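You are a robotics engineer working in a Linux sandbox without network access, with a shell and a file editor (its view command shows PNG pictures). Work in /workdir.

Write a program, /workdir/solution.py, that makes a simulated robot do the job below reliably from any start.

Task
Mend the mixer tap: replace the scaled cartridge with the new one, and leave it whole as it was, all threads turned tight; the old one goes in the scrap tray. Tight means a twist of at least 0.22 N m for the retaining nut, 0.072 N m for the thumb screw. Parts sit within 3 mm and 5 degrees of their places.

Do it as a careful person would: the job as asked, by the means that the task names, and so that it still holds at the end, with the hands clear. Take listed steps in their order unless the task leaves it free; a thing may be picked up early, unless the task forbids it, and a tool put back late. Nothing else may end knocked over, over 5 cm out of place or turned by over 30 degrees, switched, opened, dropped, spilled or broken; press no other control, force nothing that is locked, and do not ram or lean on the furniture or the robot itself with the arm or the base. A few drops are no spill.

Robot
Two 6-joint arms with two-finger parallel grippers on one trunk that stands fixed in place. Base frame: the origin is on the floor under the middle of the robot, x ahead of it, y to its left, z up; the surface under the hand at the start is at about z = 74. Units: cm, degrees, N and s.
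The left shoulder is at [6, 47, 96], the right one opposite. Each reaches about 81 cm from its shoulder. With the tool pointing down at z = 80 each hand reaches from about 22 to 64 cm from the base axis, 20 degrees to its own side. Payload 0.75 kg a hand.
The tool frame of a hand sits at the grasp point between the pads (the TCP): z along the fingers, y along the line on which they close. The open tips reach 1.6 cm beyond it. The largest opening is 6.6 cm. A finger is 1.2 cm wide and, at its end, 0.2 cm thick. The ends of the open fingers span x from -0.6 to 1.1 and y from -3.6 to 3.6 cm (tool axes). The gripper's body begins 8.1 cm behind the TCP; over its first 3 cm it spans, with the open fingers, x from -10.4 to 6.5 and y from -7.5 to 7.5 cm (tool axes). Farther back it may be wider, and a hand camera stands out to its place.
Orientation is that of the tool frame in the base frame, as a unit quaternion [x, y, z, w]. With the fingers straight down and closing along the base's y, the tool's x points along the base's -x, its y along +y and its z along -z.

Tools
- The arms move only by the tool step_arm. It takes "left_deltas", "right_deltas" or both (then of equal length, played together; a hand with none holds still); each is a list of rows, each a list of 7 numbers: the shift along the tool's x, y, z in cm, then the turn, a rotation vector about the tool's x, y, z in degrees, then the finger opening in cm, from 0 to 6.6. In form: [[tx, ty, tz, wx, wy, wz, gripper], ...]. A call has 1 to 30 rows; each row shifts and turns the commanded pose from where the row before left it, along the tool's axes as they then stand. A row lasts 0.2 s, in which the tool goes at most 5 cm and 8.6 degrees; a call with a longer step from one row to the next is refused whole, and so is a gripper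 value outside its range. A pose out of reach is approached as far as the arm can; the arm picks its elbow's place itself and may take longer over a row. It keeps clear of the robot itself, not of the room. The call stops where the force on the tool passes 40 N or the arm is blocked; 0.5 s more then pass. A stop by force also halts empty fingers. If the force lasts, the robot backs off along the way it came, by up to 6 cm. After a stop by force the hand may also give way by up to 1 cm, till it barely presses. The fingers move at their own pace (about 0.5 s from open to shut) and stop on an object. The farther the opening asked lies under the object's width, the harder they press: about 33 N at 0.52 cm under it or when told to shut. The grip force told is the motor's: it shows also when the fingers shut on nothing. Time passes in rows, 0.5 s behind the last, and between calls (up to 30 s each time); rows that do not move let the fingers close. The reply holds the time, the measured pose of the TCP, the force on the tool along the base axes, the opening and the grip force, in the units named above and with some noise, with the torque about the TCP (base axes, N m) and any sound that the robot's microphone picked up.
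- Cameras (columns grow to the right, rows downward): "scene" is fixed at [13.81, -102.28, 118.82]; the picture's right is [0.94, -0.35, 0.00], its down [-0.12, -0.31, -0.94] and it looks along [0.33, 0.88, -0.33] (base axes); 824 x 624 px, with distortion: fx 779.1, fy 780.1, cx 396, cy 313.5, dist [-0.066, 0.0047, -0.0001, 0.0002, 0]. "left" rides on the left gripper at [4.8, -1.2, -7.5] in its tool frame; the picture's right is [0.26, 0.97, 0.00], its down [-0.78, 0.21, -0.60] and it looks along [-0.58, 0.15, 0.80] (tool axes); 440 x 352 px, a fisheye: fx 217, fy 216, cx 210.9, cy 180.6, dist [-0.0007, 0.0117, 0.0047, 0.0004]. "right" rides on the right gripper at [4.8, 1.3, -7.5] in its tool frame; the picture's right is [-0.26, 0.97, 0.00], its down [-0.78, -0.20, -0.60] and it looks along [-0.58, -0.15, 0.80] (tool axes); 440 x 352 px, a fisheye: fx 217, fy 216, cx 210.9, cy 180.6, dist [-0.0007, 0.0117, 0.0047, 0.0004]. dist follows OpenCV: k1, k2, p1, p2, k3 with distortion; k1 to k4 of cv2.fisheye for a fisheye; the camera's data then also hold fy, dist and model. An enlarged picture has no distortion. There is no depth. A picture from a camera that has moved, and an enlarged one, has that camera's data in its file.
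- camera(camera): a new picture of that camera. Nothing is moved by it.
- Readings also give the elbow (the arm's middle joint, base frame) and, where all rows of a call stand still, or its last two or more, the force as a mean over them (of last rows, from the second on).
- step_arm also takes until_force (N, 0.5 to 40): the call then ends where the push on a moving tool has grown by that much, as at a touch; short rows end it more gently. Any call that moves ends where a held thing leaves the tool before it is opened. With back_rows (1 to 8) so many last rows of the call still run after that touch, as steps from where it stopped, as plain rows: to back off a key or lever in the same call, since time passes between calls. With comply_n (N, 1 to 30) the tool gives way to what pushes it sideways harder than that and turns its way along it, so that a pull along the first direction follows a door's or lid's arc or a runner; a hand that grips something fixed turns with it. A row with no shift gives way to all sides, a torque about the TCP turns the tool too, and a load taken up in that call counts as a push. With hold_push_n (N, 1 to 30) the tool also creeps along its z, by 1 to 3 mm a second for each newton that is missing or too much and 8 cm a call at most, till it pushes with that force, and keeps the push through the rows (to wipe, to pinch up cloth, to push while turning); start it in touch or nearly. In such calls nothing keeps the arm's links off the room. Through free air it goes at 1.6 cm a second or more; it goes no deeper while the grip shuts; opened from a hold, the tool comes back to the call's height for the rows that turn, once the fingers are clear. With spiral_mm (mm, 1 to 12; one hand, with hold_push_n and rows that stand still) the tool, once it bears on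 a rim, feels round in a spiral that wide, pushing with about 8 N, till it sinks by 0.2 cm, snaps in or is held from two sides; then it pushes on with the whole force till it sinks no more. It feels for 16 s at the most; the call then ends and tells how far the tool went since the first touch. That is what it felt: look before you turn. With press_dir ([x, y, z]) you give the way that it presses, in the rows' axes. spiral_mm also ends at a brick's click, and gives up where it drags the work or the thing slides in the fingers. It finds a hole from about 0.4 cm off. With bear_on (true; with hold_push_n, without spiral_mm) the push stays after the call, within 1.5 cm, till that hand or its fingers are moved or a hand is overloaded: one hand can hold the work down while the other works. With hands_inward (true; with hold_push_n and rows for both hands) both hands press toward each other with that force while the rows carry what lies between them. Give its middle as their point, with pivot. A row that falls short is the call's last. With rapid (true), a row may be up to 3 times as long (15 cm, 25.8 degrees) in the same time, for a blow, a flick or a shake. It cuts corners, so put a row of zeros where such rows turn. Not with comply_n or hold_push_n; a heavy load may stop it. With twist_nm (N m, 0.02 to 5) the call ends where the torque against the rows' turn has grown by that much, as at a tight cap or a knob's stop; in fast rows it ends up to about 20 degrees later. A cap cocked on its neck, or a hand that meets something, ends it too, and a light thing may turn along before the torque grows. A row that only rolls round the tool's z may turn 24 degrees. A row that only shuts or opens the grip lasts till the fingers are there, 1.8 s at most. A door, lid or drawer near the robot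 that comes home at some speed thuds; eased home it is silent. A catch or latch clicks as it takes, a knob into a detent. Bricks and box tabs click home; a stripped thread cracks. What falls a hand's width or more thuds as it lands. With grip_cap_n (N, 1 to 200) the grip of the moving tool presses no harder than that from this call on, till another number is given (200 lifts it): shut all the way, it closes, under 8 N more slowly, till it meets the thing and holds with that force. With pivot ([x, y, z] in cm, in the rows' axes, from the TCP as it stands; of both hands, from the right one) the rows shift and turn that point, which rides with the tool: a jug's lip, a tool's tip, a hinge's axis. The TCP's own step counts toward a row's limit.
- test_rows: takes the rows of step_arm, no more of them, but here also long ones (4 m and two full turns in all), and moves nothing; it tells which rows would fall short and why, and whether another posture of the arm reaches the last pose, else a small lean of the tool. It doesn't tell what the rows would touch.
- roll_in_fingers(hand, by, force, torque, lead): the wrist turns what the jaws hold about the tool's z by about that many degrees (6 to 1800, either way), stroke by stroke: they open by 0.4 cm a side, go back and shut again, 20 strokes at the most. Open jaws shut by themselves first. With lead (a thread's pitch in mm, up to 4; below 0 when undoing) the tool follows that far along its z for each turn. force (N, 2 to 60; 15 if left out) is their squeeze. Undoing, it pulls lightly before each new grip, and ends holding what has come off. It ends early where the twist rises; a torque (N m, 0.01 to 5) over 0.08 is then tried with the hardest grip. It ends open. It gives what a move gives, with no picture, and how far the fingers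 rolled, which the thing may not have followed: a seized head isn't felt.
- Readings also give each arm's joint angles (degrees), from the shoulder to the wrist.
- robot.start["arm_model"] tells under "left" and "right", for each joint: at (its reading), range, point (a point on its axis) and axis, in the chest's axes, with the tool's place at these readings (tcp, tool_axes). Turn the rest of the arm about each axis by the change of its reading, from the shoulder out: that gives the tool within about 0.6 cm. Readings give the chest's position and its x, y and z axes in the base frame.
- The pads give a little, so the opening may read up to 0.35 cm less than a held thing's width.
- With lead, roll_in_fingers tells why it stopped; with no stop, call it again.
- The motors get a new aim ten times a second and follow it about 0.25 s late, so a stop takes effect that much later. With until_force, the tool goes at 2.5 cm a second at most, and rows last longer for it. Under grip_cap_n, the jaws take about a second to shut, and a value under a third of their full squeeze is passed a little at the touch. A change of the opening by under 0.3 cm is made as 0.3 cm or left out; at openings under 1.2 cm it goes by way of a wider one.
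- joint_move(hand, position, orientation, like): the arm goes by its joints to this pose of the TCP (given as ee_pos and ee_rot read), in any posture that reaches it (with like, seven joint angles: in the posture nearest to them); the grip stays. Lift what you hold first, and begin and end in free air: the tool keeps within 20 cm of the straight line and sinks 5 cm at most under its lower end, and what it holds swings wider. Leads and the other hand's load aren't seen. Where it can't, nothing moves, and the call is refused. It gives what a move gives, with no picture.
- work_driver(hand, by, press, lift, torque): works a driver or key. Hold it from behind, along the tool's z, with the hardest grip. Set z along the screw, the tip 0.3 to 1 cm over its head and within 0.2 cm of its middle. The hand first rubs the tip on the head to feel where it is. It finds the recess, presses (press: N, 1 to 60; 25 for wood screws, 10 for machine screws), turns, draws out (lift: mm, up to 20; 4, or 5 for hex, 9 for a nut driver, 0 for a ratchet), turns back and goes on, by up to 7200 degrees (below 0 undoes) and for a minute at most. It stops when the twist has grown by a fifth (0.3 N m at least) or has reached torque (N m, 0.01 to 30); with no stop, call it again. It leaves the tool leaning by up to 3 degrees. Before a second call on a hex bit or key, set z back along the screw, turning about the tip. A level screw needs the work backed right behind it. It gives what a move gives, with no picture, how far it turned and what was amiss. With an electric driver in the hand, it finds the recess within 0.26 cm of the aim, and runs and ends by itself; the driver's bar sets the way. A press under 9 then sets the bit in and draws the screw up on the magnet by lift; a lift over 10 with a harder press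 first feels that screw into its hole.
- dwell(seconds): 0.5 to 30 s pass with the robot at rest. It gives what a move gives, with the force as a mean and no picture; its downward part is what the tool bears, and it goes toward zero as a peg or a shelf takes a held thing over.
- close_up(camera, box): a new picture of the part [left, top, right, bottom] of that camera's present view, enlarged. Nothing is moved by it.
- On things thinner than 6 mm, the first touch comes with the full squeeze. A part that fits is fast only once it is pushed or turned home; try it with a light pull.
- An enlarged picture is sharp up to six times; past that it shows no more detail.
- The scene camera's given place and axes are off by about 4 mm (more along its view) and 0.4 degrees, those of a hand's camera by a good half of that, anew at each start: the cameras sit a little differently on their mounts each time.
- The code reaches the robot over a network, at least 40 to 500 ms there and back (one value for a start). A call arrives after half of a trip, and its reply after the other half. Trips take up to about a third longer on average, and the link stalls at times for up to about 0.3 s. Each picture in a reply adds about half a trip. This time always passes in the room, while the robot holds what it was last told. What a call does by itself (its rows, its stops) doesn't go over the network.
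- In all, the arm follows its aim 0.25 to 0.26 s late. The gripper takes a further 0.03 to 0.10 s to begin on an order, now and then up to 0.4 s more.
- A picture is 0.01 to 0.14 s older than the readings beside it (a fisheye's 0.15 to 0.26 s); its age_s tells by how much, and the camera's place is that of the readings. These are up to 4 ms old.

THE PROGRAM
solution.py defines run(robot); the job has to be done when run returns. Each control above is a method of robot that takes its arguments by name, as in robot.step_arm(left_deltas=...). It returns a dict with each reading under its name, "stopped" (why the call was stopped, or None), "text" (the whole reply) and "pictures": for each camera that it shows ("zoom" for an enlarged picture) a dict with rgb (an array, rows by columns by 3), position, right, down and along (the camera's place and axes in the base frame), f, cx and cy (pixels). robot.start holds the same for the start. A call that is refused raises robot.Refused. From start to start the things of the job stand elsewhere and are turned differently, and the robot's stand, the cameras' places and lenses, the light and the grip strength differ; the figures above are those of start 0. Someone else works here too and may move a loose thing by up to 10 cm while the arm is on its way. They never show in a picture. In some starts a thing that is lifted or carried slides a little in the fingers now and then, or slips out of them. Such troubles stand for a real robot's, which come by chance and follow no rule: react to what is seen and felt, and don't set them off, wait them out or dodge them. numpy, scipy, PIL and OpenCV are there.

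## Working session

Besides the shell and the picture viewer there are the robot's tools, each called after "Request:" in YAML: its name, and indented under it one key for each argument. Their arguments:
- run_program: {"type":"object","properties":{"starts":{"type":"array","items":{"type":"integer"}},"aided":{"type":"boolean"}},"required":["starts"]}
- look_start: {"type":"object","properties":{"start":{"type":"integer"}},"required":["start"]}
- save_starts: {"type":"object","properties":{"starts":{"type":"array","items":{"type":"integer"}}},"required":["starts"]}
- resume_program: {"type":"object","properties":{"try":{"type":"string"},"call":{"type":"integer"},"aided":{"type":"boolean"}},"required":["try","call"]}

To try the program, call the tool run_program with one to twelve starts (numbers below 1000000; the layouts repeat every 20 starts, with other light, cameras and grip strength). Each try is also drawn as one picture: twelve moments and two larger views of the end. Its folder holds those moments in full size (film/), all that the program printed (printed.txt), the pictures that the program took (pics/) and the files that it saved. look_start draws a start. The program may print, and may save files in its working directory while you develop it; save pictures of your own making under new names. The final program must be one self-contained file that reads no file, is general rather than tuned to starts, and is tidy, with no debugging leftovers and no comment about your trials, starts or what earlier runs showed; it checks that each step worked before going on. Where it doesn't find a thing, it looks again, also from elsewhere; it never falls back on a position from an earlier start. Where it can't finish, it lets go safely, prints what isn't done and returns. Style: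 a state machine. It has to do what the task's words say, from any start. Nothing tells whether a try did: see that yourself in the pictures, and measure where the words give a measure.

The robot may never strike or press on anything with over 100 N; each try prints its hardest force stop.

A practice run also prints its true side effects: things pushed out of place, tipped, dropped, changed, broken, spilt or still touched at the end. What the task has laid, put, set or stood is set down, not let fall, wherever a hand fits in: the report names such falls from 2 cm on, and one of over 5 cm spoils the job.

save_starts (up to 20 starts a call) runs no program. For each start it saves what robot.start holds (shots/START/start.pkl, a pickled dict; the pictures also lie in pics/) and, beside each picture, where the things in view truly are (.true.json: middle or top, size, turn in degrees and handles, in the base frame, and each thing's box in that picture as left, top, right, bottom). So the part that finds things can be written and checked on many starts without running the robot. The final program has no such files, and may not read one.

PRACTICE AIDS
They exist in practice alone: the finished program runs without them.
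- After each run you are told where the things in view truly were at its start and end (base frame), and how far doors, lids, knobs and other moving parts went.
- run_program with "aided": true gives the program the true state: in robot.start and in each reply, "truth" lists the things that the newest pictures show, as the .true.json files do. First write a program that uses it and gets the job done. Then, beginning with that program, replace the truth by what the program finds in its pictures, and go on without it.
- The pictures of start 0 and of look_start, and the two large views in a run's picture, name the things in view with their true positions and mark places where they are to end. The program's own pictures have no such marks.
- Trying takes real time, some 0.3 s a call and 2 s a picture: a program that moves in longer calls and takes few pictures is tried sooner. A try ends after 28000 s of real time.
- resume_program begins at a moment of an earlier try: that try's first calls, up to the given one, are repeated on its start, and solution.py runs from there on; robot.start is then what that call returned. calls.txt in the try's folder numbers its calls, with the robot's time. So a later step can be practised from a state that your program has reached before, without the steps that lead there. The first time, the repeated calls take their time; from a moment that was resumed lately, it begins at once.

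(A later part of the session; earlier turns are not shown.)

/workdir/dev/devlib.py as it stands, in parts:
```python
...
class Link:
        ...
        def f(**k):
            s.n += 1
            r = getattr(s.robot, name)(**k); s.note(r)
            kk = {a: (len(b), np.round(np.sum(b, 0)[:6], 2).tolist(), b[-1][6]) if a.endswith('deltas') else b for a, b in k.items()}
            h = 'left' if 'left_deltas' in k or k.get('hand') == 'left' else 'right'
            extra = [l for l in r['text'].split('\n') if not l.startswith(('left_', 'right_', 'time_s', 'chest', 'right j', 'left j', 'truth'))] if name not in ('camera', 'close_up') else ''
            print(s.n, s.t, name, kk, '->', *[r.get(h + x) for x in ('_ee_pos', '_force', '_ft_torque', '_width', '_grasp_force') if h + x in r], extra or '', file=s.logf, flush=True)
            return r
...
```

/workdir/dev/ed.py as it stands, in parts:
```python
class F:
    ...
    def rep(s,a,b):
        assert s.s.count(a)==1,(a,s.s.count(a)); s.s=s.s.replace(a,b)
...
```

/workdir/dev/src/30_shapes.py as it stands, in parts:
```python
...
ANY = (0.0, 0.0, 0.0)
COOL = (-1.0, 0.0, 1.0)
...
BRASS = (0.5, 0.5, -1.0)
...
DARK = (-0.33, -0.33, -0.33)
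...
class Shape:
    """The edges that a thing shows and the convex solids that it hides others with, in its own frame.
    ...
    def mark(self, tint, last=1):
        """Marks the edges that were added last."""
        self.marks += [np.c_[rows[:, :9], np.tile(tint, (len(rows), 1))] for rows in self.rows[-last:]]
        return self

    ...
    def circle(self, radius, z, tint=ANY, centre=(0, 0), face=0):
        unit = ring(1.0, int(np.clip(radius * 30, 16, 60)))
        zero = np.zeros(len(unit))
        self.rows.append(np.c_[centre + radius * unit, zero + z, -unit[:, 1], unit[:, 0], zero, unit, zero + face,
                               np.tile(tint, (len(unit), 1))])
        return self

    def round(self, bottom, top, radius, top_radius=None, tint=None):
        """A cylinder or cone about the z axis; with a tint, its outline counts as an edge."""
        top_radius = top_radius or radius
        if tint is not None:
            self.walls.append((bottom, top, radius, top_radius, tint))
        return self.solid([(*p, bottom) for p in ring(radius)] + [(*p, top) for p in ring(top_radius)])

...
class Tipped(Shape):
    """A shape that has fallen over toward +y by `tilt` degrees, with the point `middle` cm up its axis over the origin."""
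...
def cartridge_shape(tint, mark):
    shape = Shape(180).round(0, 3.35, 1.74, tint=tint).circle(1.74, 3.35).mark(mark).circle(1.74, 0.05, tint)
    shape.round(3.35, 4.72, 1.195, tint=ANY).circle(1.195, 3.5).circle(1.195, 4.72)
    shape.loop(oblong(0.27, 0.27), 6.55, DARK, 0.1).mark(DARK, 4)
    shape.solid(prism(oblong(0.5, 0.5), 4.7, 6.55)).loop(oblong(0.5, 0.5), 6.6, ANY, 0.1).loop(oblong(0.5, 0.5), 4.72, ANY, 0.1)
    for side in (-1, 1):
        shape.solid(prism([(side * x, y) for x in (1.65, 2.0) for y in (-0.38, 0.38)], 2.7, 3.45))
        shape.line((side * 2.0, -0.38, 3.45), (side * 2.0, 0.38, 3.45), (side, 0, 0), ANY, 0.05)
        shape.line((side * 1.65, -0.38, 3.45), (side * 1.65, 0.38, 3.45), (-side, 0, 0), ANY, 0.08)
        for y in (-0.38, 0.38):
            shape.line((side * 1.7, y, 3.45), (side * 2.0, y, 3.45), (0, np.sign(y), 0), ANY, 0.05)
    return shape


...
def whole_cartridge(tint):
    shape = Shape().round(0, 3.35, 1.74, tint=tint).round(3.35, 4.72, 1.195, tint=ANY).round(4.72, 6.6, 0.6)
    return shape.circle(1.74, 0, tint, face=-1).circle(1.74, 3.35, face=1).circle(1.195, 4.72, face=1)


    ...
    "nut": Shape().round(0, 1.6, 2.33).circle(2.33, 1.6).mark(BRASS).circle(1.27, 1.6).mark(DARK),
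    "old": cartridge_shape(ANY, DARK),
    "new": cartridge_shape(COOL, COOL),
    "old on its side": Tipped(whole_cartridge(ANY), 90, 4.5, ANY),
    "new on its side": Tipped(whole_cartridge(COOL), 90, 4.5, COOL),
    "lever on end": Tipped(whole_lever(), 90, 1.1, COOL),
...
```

View /tmp/m.jpg

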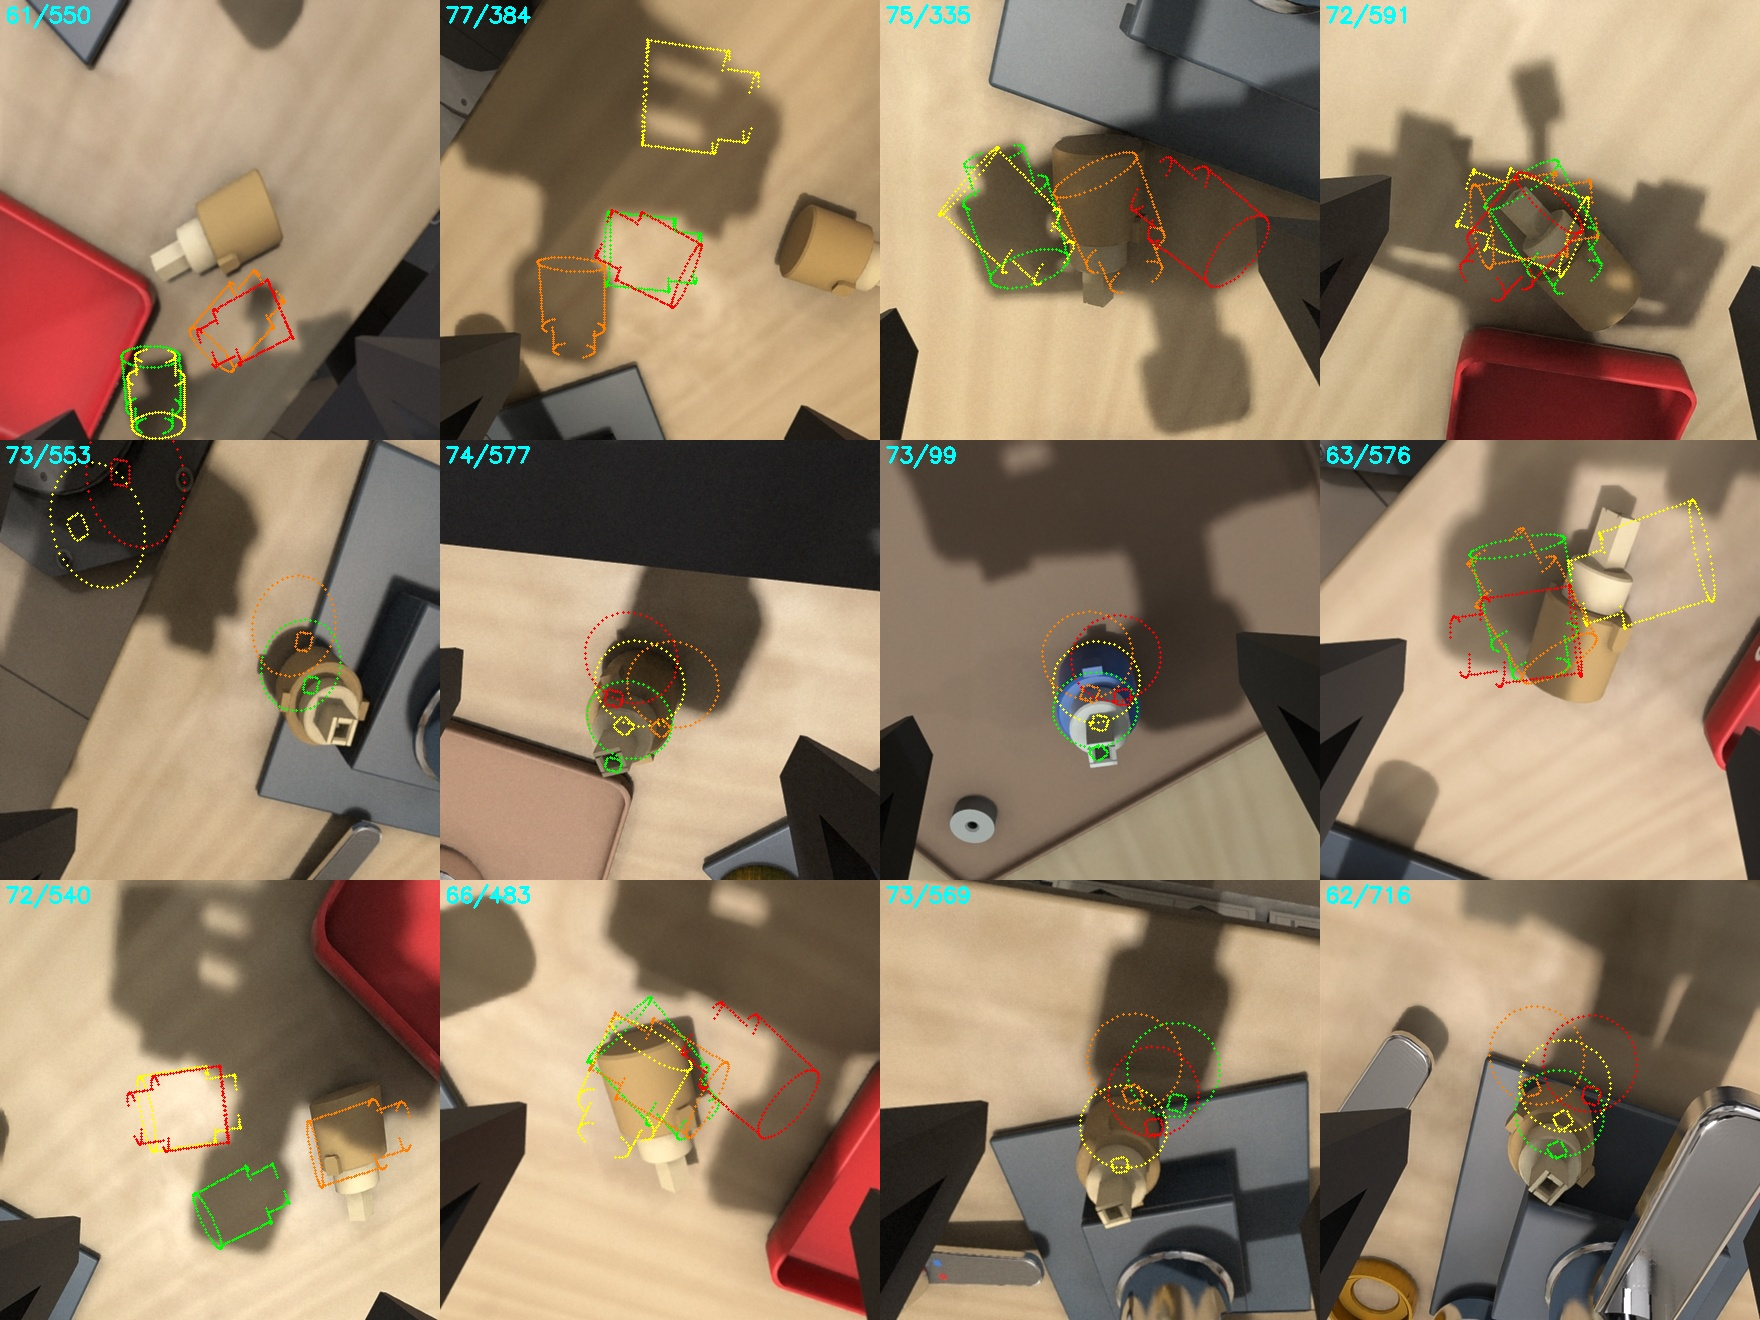

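```bash
cd /workdir/dev; python3 - <<'E'
from ed import F
with F('src/30_shapes.py') as f:
    f.rep('''        """Marks the edges that were added last."""
        self.marks += [np.c_[rows[:, :9], np.tile(tint, (len(rows), 1))] for rows in self.rows[-last:]]''',
'''        """Marks the edges that were added last; those of unknown look are sought with that tint."""
        self.marks += [np.c_[rows[:, :9], np.where(rows[:, 9:].any(axis=1)[:, None], rows[:, 9:], tint)]
                       for rows in self.rows[-last:]]''')
    f.rep('''    shape = Shape(180).round(0, 3.35, 1.74, tint=tint).circle(1.74, 3.35).mark(mark).circle(1.74, 0.05, tint)
    shape.round(3.35, 4.72, 1.195, tint=ANY).circle(1.195, 3.5).circle(1.195, 4.72)
''','''    shape = Shape(180).round(0, 3.35, 1.74, tint=tint).circle(1.74, 3.35).circle(1.74, 0.05, tint).mark(mark, 2)
    shape.round(3.35, 4.72, 1.195, tint=ANY).circle(1.195, 3.5).circle(1.195, 4.72).mark(np.negative(mark))
''')
    f.rep('''(side, 0, 0), ANY, 0.05)
''','''(side, 0, 0), ANY, 0.05).mark(mark)
''')
    f.rep('cartridge_shape(ANY, DARK)','cartridge_shape(ANY, BRASS)')
    f.rep('Tipped(whole_cartridge(ANY), 90, 4.5, ANY)','Tipped(whole_cartridge(BRASS), 90, 4.5, ANY)')
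    f.rep('Tipped(whole_cartridge(COOL), 90, 4.5, COOL)','Tipped(whole_cartridge(COOL), 90, 4.5, ANY)')
E
cd ..; python3 dev/build.py; cd dev; (python3 ev.py hunt old,new > /tmp/a.txt &  python3 ev.py ident old,new > /tmp/b.txt; wait); cat /tmp/a.txt /tmp/b.txt; python3 mont.py /tmp/m.jpg 7 250 $(for s in $(seq 0 19); do ls ../shots/$s/pics/*right.png; done)
```

```text
61/548 hunt old t90  OK    true: 0.57 on its side d0.9 t89 | other: 0.39 on its side d3.1 t97 | 5 5s
61/550 hunt old t90  OK    true: 0.68 on its side d0.9 t94 | other: 0.51 on its side d3.0 t87 | 5 3s
61/556 hunt old t90  near  true: 0.66 on its side d0.9 t92 | other: 0.75 on its side d3.4 t88 | 5 4s
62/696 hunt old t0  OK    true: 0.83  d0.5 t2 | other: 0.00 on its side d0.5 t90 | 7 5s
62/698 hunt old t0  none  true: - | other: 0.00 on its side d12.3 t90 | 4 4s
62/712 hunt old t0  OK    true: 0.82  d0.5 t2 | other: 0.00 on its side d1.7 t90 | 7 6s
63/547 hunt old t90  OK    true: 0.75 on its side d0.9 t90 | other: 0.59 on its side d2.9 t90 | 6 4s
63/549 hunt old t90  OK    true: 0.58 on its side d0.5 t91 | other: 0.00 on its side d10.7 t90 | 6 5s
63/553 hunt old t90  OK    true: 0.70 on its side d0.8 t90 | other: 0.55 on its side d3.0 t90 | 7 5s
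66/479 hunt old t90  OK    true: 0.71 on its side d0.8 t91 | other: 0.50 on its side d3.9 t90 | 5 4s
69/43 hunt new t90  OK    true: 0.72 on its side d0.9 t91 | other: 0.50 on its side d4.1 t83 | 8 6s
71/729 hunt old t90  OK    true: 0.76 on its side d0.4 t93 | other: 0.00 on its side d3.7 t90 | 7 5s
72/534 hunt old t90  none  true: 0.00 on its side d1.0 t90 | other: 0.00 on its side d9.1 t90 | 6 6s
72/540 hunt old t90  OK    true: 0.68 on its side d0.4 t87 | other: 0.48 on its side d3.1 t97 | 6 6s
72/555 hunt old t90  OK    true: 0.69 on its side d0.5 t86 | other: 0.57 on its side d2.9 t94 | 6 6s
73/95 hunt new t0  OK    true: 0.70  d0.3 t0 | other: 0.00 on its side d1.8 t90 | 8 6s
73/553 hunt old t0  OK    true: 0.61  d1.0 t4 | other: 0.00 on its side d2.0 t90 | 7 6s
73/565 hunt old t0  OK    true: 0.73  d1.0 t4 | other: 0.00 on its side d6.5 t90 | 7 6s
74/573 hunt old t0  OK    true: 0.52  d0.6 t2 | other: 0.00 on its side d1.6 t90 | 6 7s
75/44 hunt new t0  OK    true: 0.78  d0.5 t0 | other: 0.00 on its side d1.8 t90 | 8 8s
75/286 hunt old t90  OK    true: 0.72 on its side d0.7 t93 | other: 0.54 on its side d3.8 t87 | 8 8s
75/292 hunt old t90  OK    true: 0.62 on its side d0.7 t83 | other: 0.52 on its side d3.6 t94 | 8 8s
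75/308 hunt old t90  OK    true: 0.65 on its side d0.7 t85 | other: 0.00 on its side d3.4 t90 | 8 9s
77/48 hunt new t90  OK    true: 0.68 on its side d1.0 t90 | other: 0.00  d1.2 t0 | 8 7s
77/97 hunt new t0  OK    true: 0.77  d0.6 t0 | other: 0.00 on its side d1.4 t90 | 8 8s
77/384 hunt old t90  OK    true: 0.62 on its side d0.1 t92 | other: 0.54 on its side d3.2 t90 | 6 7s
Counter({'OK': 23, 'none': 2, 'near': 1})
62/716 ident old t0  OK    true: 0.86  d0.4 t1 | other: 0.00 on its side d1.7 t90 | 7 8s
63/572 ident old t90  none  true: 0.00 on its side d1.9 t90 | other: 0.00 on its side d2.4 t90 | 5 6s
63/574 ident old t90  near  true: - | other: 0.53 on its side d2.5 t94 | 5 6s
63/576 ident old t90  OK    true: 0.76 on its side d1.0 t90 | other: 0.00 on its side d2.5 t90 | 5 6s
66/483 ident old t90  FALSE true: 0.00 on its side d0.9 t90 | other: 0.58 on its side d4.2 t91 | 6 8s
66/485 ident old t90  OK    true: 0.62 on its side d0.1 t92 | other: 0.00 on its side d2.6 t90 | 5 6s
66/487 ident old t90  OK    true: 0.73 on its side d0.3 t87 | other: 0.00 on its side d2.3 t90 | 5 7s
69/47 ident new t90  OK    true: 0.63 on its side d0.8 t89 | other: 0.00 on its side d3.8 t90 | 8 11s
71/733 ident old t90  OK    true: 0.65 on its side d0.7 t93 | other: 0.00 on its side d2.4 t90 | 7 10s
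72/589 ident old t90  OK    true: 0.70 on its side d0.4 t88 | other: 0.00 on its side d3.0 t90 | 5 8s
72/591 ident old t90  OK    true: 0.67 on its side d1.3 t89 | other: 0.00 on its side d2.3 t90 | 5 8s
72/593 ident old t90  OK    true: 0.56 on its side d0.7 t88 | other: 0.00 on its side d3.0 t90 | 7 12s
73/53 ident new t90  OK    true: 0.66 on its side d0.3 t91 | other: 0.00 on its side d3.8 t90 | 8 15s
73/99 ident new t0  OK    true: 0.61  d0.3 t0 | other: 0.00 on its side d0.9 t90 | 7 10s
73/569 ident old t0  OK    true: 0.61  d1.7 t1 | other: 0.00 on its side d2.7 t90 | 5 10s
74/577 ident old t0  OK    true: 0.74  d1.3 t1 | other: 0.00 on its side d2.2 t90 | 7 14s
75/48 ident new t0  OK    true: 0.70  d0.5 t0 | other: 0.00 on its side d1.8 t90 | 7 13s
75/335 ident old t90  OK    true: 0.67 on its side d0.8 t91 | other: 0.00 on its side d4.3 t90 | 6 10s
77/52 ident new t90  OK    true: 0.79 on its side d1.5 t91 | other: 0.00 on its side d3.1 t90 | 8 14s
77/101 ident new t0  OK    true: 0.91  d0.7 t0 | other: 0.00 on its side d1.4 t90 | 8 12s
77/388 ident old t90  OK    true: 0.69 on its side d0.3 t91 | other: 0.00 on its side d2.5 t90 | 5 9s
Counter({'OK': 18, 'none': 1, 'near': 1, 'FALSE': 1})
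```

View /tmp/m.jpg

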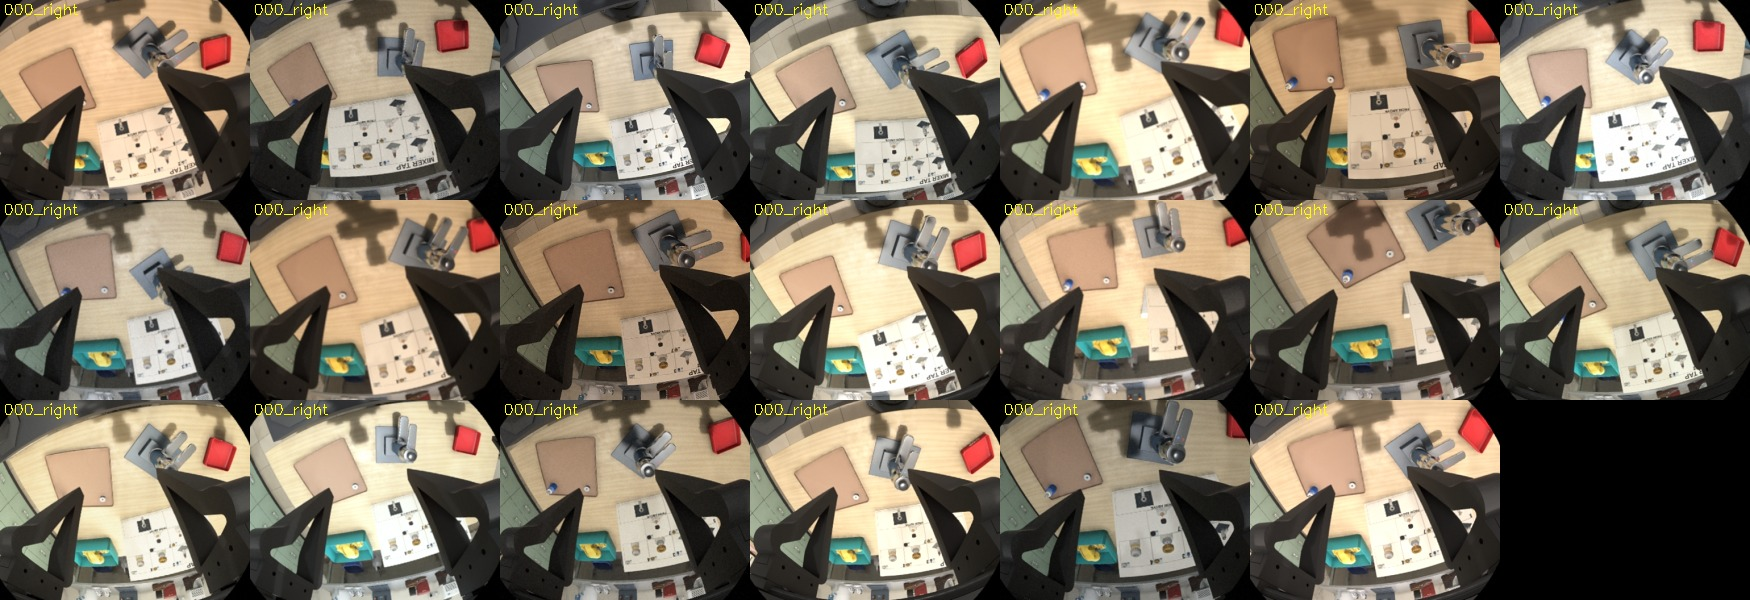

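```bash
cd /workdir/dev; wc -l src/*; ls; ls ../runs | tail -20
```

```text
   14 src/00_head.py
  105 src/10_geometry.py
  110 src/20_belief.py
  234 src/30_shapes.py
  206 src/40_vision.py
  192 src/50_arm.py
  140 src/60_sight.py
  862 src/70_job.py
 1863 total
ba1.py
ba2.py
ba3.py
ba4.py
ba5.py
ba6.py
base0.py
build.py
chk.py
core.py
devlib.py
drift.py
ds.py
ds_031.json
e1.py
e10.py
e11.py
e2.py
e3.py
e4.py
e5.py
e6.py
e7.py
e8.py
e9.py
ed.py
ev.py
exp1.py
exp2.py
exp3.py
exp4.py
id1.py
id2.py
id3.py
id3a.py
idx.py
kin0.py
lib0.py
mk.sh
mont.py
off.py
plan.py
raw.py
reg_search.py
rep.py
seat1.py
sel.sh
src
src_v1
src_v2
src_v3
src_v4
src_v5
src_v6
src_v7
src_v8
src_v9
tail.py
tip1.py
tip2.py
vis.py
vis0.py
030_start63
030_start64
030_start65
030_start66
030_start67
030_start68
030_start69
030_start70
031_start61
031_start62
031_start63
031_start66
031_start69
031_start71
031_start72
031_start73
031_start74
031_start75
031_start76
031_start77
```

```bash
cd /workdir/dev; cat src/00_head.py src/10_geometry.py src/20_belief.py
```

```text
"""Mends the mixer tap: strips it, swaps the cartridge, and builds it up again.

Units are cm, degrees, N and s. A frame is a 4 x 4 matrix; a twist is a small shift and a small turn, six numbers.
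"""
import contextlib
import copy
from functools import cache, partial
from typing import NamedTuple

import cv2
import numpy as np
from scipy.spatial import ConvexHull
from scipy.spatial.transform import Rotation


# ---------------------------------------------------------------- frames

def frame(rotation=np.eye(3), origin=(0, 0, 0)):
    result = np.eye(4)
    result[:3, :3] = rotation
    result[:3, 3] = origin
    return result


def shift(x=0.0, y=0.0, z=0.0):
    return frame(origin=(x, y, z))


def turn(x=0.0, y=0.0, z=0.0):
    return frame(cv2.Rodrigues(np.radians(np.array([x, y, z], float)))[0])


def invert(pose):
    return frame(pose[:3, :3].T, -pose[:3, :3].T @ pose[:3, 3])


def apply(pose, points):
    return np.asarray(points) @ pose[:3, :3].T + pose[:3, 3]


def from_twist(twist):
    return shift(*twist[:3]) @ turn(*twist[3:])


def to_twist(pose):
    return np.r_[pose[:3, 3], Rotation.from_matrix(pose[:3, :3]).as_rotvec(degrees=True)]


def carry(pose):
    """The matrix that restates a twist of a frame as the twist of another frame fixed in it at `pose`."""
    x, y, z = np.radians(pose[:3, 3])
    back = pose[:3, :3].T
    return np.block([[back, back @ np.array([[0, z, -y], [-z, 0, x], [y, -x, 0]])], [np.zeros((3, 3)), back]])


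def heading(pose):
    return np.degrees(np.arctan2(pose[1, 0], pose[0, 0]))


def wrap(angle, period=360.0):
    return (angle + period / 2) % period - period / 2


def norm(vector):
    return float(np.linalg.norm(vector))


DOWN = turn(y=180)


def hand_at(point, roll):
    return shift(*point) @ turn(z=roll) @ DOWN


def leans(hand):
    return hand[2, 2] > -0.93


class Chain:
    """Kinematics of one arm, from the model that the robot gives of itself."""
    JOINTS = [0, 1, 3, 4, 5, 6]
    SPARE = 1.4    # reach that is left unused: a stretched arm is hard to steer

    def __init__(self, start, side):
        model = start["arm_model"][side]
        chest = np.array(start["chest position"])
        self.home = np.array(model["at"])[self.JOINTS]
        self.limits = np.array(model["range"])[self.JOINTS]
        self.points = np.array(model["point"])[self.JOINTS] + chest
        axes = np.array(model["axis"])[self.JOINTS]
        self.axes = axes / np.linalg.norm(axes, axis=1, keepdims=True)
        self.tool = frame(Rotation.from_matrix(np.array(model["tool_axes"]).T).as_matrix(), model["tcp"] + chest)
        self.shoulder = self.points[1]
        self.wrist = apply(invert(self.tool), self.points[4])
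        self.reach = norm(self.points[2] - self.points[1]) + norm(self.points[4] - self.points[2]) - self.SPARE

    def forward(self, joints):
        """The tool's pose, and its twist per degree of each joint."""
        pose, axes, points = np.eye(4), [], []
        for axis, point, angle in zip(self.axes, self.points, joints - self.home):
            axes.append(pose[:3, :3] @ axis)
            points.append(apply(pose, point))
            step = turn(*(axis * angle))
            step[:3, 3] = point - step[:3, :3] @ point
            pose = pose @ step
        pose = pose @ self.tool
        sweep = np.radians(np.cross(axes, pose[:3, 3] - np.array(points)))
        return pose, np.vstack([(sweep @ pose[:3, :3]).T, (np.array(axes) @ pose[:3, :3]).T])

    def inverse(self, pose, joints):
        joints = np.array(joints, float)
        for _ in range(40):
            at, jacobian = self.forward(joints)
            step = np.linalg.solve(jacobian.T @ jacobian + 1e-6 * np.eye(6), jacobian.T @ to_twist(invert(at) @ pose))
            joints += step / max(1.0, np.abs(step).max() / 15)
            if np.abs(step).max() < 1e-3:
                break
        return joints


# ---------------------------------------------------------------- what is known of every pose

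class Belief:
    """A Kalman filter over a tree of frames: the arms with their errors, the cameras and the things of the job.

    An arm is the branch "base" (its stand), "joints" (the reading, bent by unknown joint offsets), the tool
    itself (a little slack that changes with posture) and "eye" (the camera on its mount).
    """
    SLACK = np.array([0.03, 0.03, 0.03, 0.08, 0.08, 0.08])

    def __init__(self):
        self.covariance = np.zeros((0, 0))
        self.block, self.parent, self.local = {}, {}, {}
        self.chains, self.offsets, self.readings = {}, {}, {}

    def put(self, name, parent, pose, sigma):
        """Enters a frame, forgetting what was known of it."""
        if name not in self.block:
            size = len(self.covariance)
            self.block[name] = slice(size, size + 6)
            self.covariance = np.pad(self.covariance, (0, 6))
        self.covariance[self.block[name]] = 0
        self.covariance[:, self.block[name]] = 0
        self.parent[name], self.local[name] = parent, pose
        self.loosen(name, sigma)

    def loosen(self, name, doubt):
        """Adds to a frame's uncertainty: six sigmas, or a covariance."""
        self.covariance[self.block[name], self.block[name]] += np.diag(np.square(doubt)) if np.ndim(doubt) == 1 else doubt

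    def add_arm(self, side, chain, mount):
        self.chains[side], self.offsets[side + " joints"] = chain, np.zeros(6)
        self.put(side + " base", None, shift(*chain.shoulder), [0.6, 0.6, 0.3, 0.25, 0.25, 0.1])
        self.put(side + " joints", side + " base", None, [0.8, 1.0, 1.2, 2.0, 3.0, 3.0])
        self.put(side, side + " joints", np.eye(4), self.SLACK)
        self.put(side + " eye", side, mount, [0.15, 0.15, 0.2, 0.25, 0.25, 0.25])

    def read(self, side, pose, joints):
        """Takes a new reading of an arm; what was known of its slack fades as the posture changes."""
        if side in self.readings:
            travel = norm((joints - self.readings[side][1]) * [1, 1, 1, 0.5, 0.5, 0.2])
            keep = np.exp(-travel / 25)
            self.local[side] = from_twist(keep * to_twist(self.local[side]))
            self.covariance[self.block[side]] *= keep
            self.covariance[:, self.block[side]] *= keep
            self.loosen(side, self.SLACK * np.sqrt(1 - keep ** 2))
        self.readings[side] = pose, joints

    def world(self, name):
        """A frame's pose in the base frame, and how its twist depends on the filter's errors."""
        if name is None:
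            return np.eye(4), np.zeros((6, len(self.covariance)))
        local, own = self.local[name], np.eye(6)
        if name in self.offsets:
            side = name.split()[0]
            chain, (reading, joints) = self.chains[side], self.readings[side]
            bent, own = chain.forward(joints + self.offsets[name])
            local = shift(*-chain.shoulder) @ bent @ invert(chain.forward(joints)[0]) @ reading
        pose, jacobian = self.world(self.parent[name])
        jacobian = carry(local) @ jacobian
        jacobian[:, self.block[name]] += own
        return pose @ local, jacobian

    def relative(self, name, seen_from):
        (pose, jacobian), (origin, origin_jacobian) = self.world(name), self.world(seen_from)
        pose = invert(origin) @ pose
        return pose, jacobian - carry(pose) @ origin_jacobian

    def pose(self, name, seen_from=None):
        return self.relative(name, seen_from)[0]

    def spread(self, name, seen_from=None):
        jacobian = self.relative(name, seen_from)[1]
        return jacobian @ self.covariance @ jacobian.T

    def attach(self, name, parent, sigma):
        """Makes a thing ride with another frame from now on, where it is now."""
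        pose, jacobian = self.relative(name, parent)
        change = np.eye(len(self.covariance))
        change[self.block[name]] = jacobian
        self.covariance = change @ self.covariance @ change.T
        self.parent[name], self.local[name] = parent, pose
        self.loosen(name, sigma)

    def update(self, name, seen_from, information, pull):
        """Takes in a measurement of a relative pose, given as the cost e'He/2 - g'e of its twist e."""
        jacobian = self.relative(name, seen_from)[1]
        cross = self.covariance @ jacobian.T
        gain = cross @ np.linalg.inv(np.eye(6) + information @ jacobian @ cross)
        self.covariance -= gain @ information @ cross.T
        self.covariance = (self.covariance + self.covariance.T) / 2
        correction = gain @ pull
        for other, block in self.block.items():
            if other in self.offsets:
                self.offsets[other] += correction[block]
            else:
                self.local[other] = self.local[other] @ from_twist(correction[block])

    def snapshot(self):
        return copy.deepcopy(vars(self))

    def restore(self, snapshot):
        vars(self).update(copy.deepcopy(snapshot))

    def know(self, name, seen_from, pose, sigma):
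        """Takes in that a frame stands at `pose`; an infinite sigma leaves that part free."""
        information = np.diag(1 / np.square(sigma))
        self.update(name, seen_from, information, information @ to_twist(invert(self.pose(name, seen_from)) @ pose))
```

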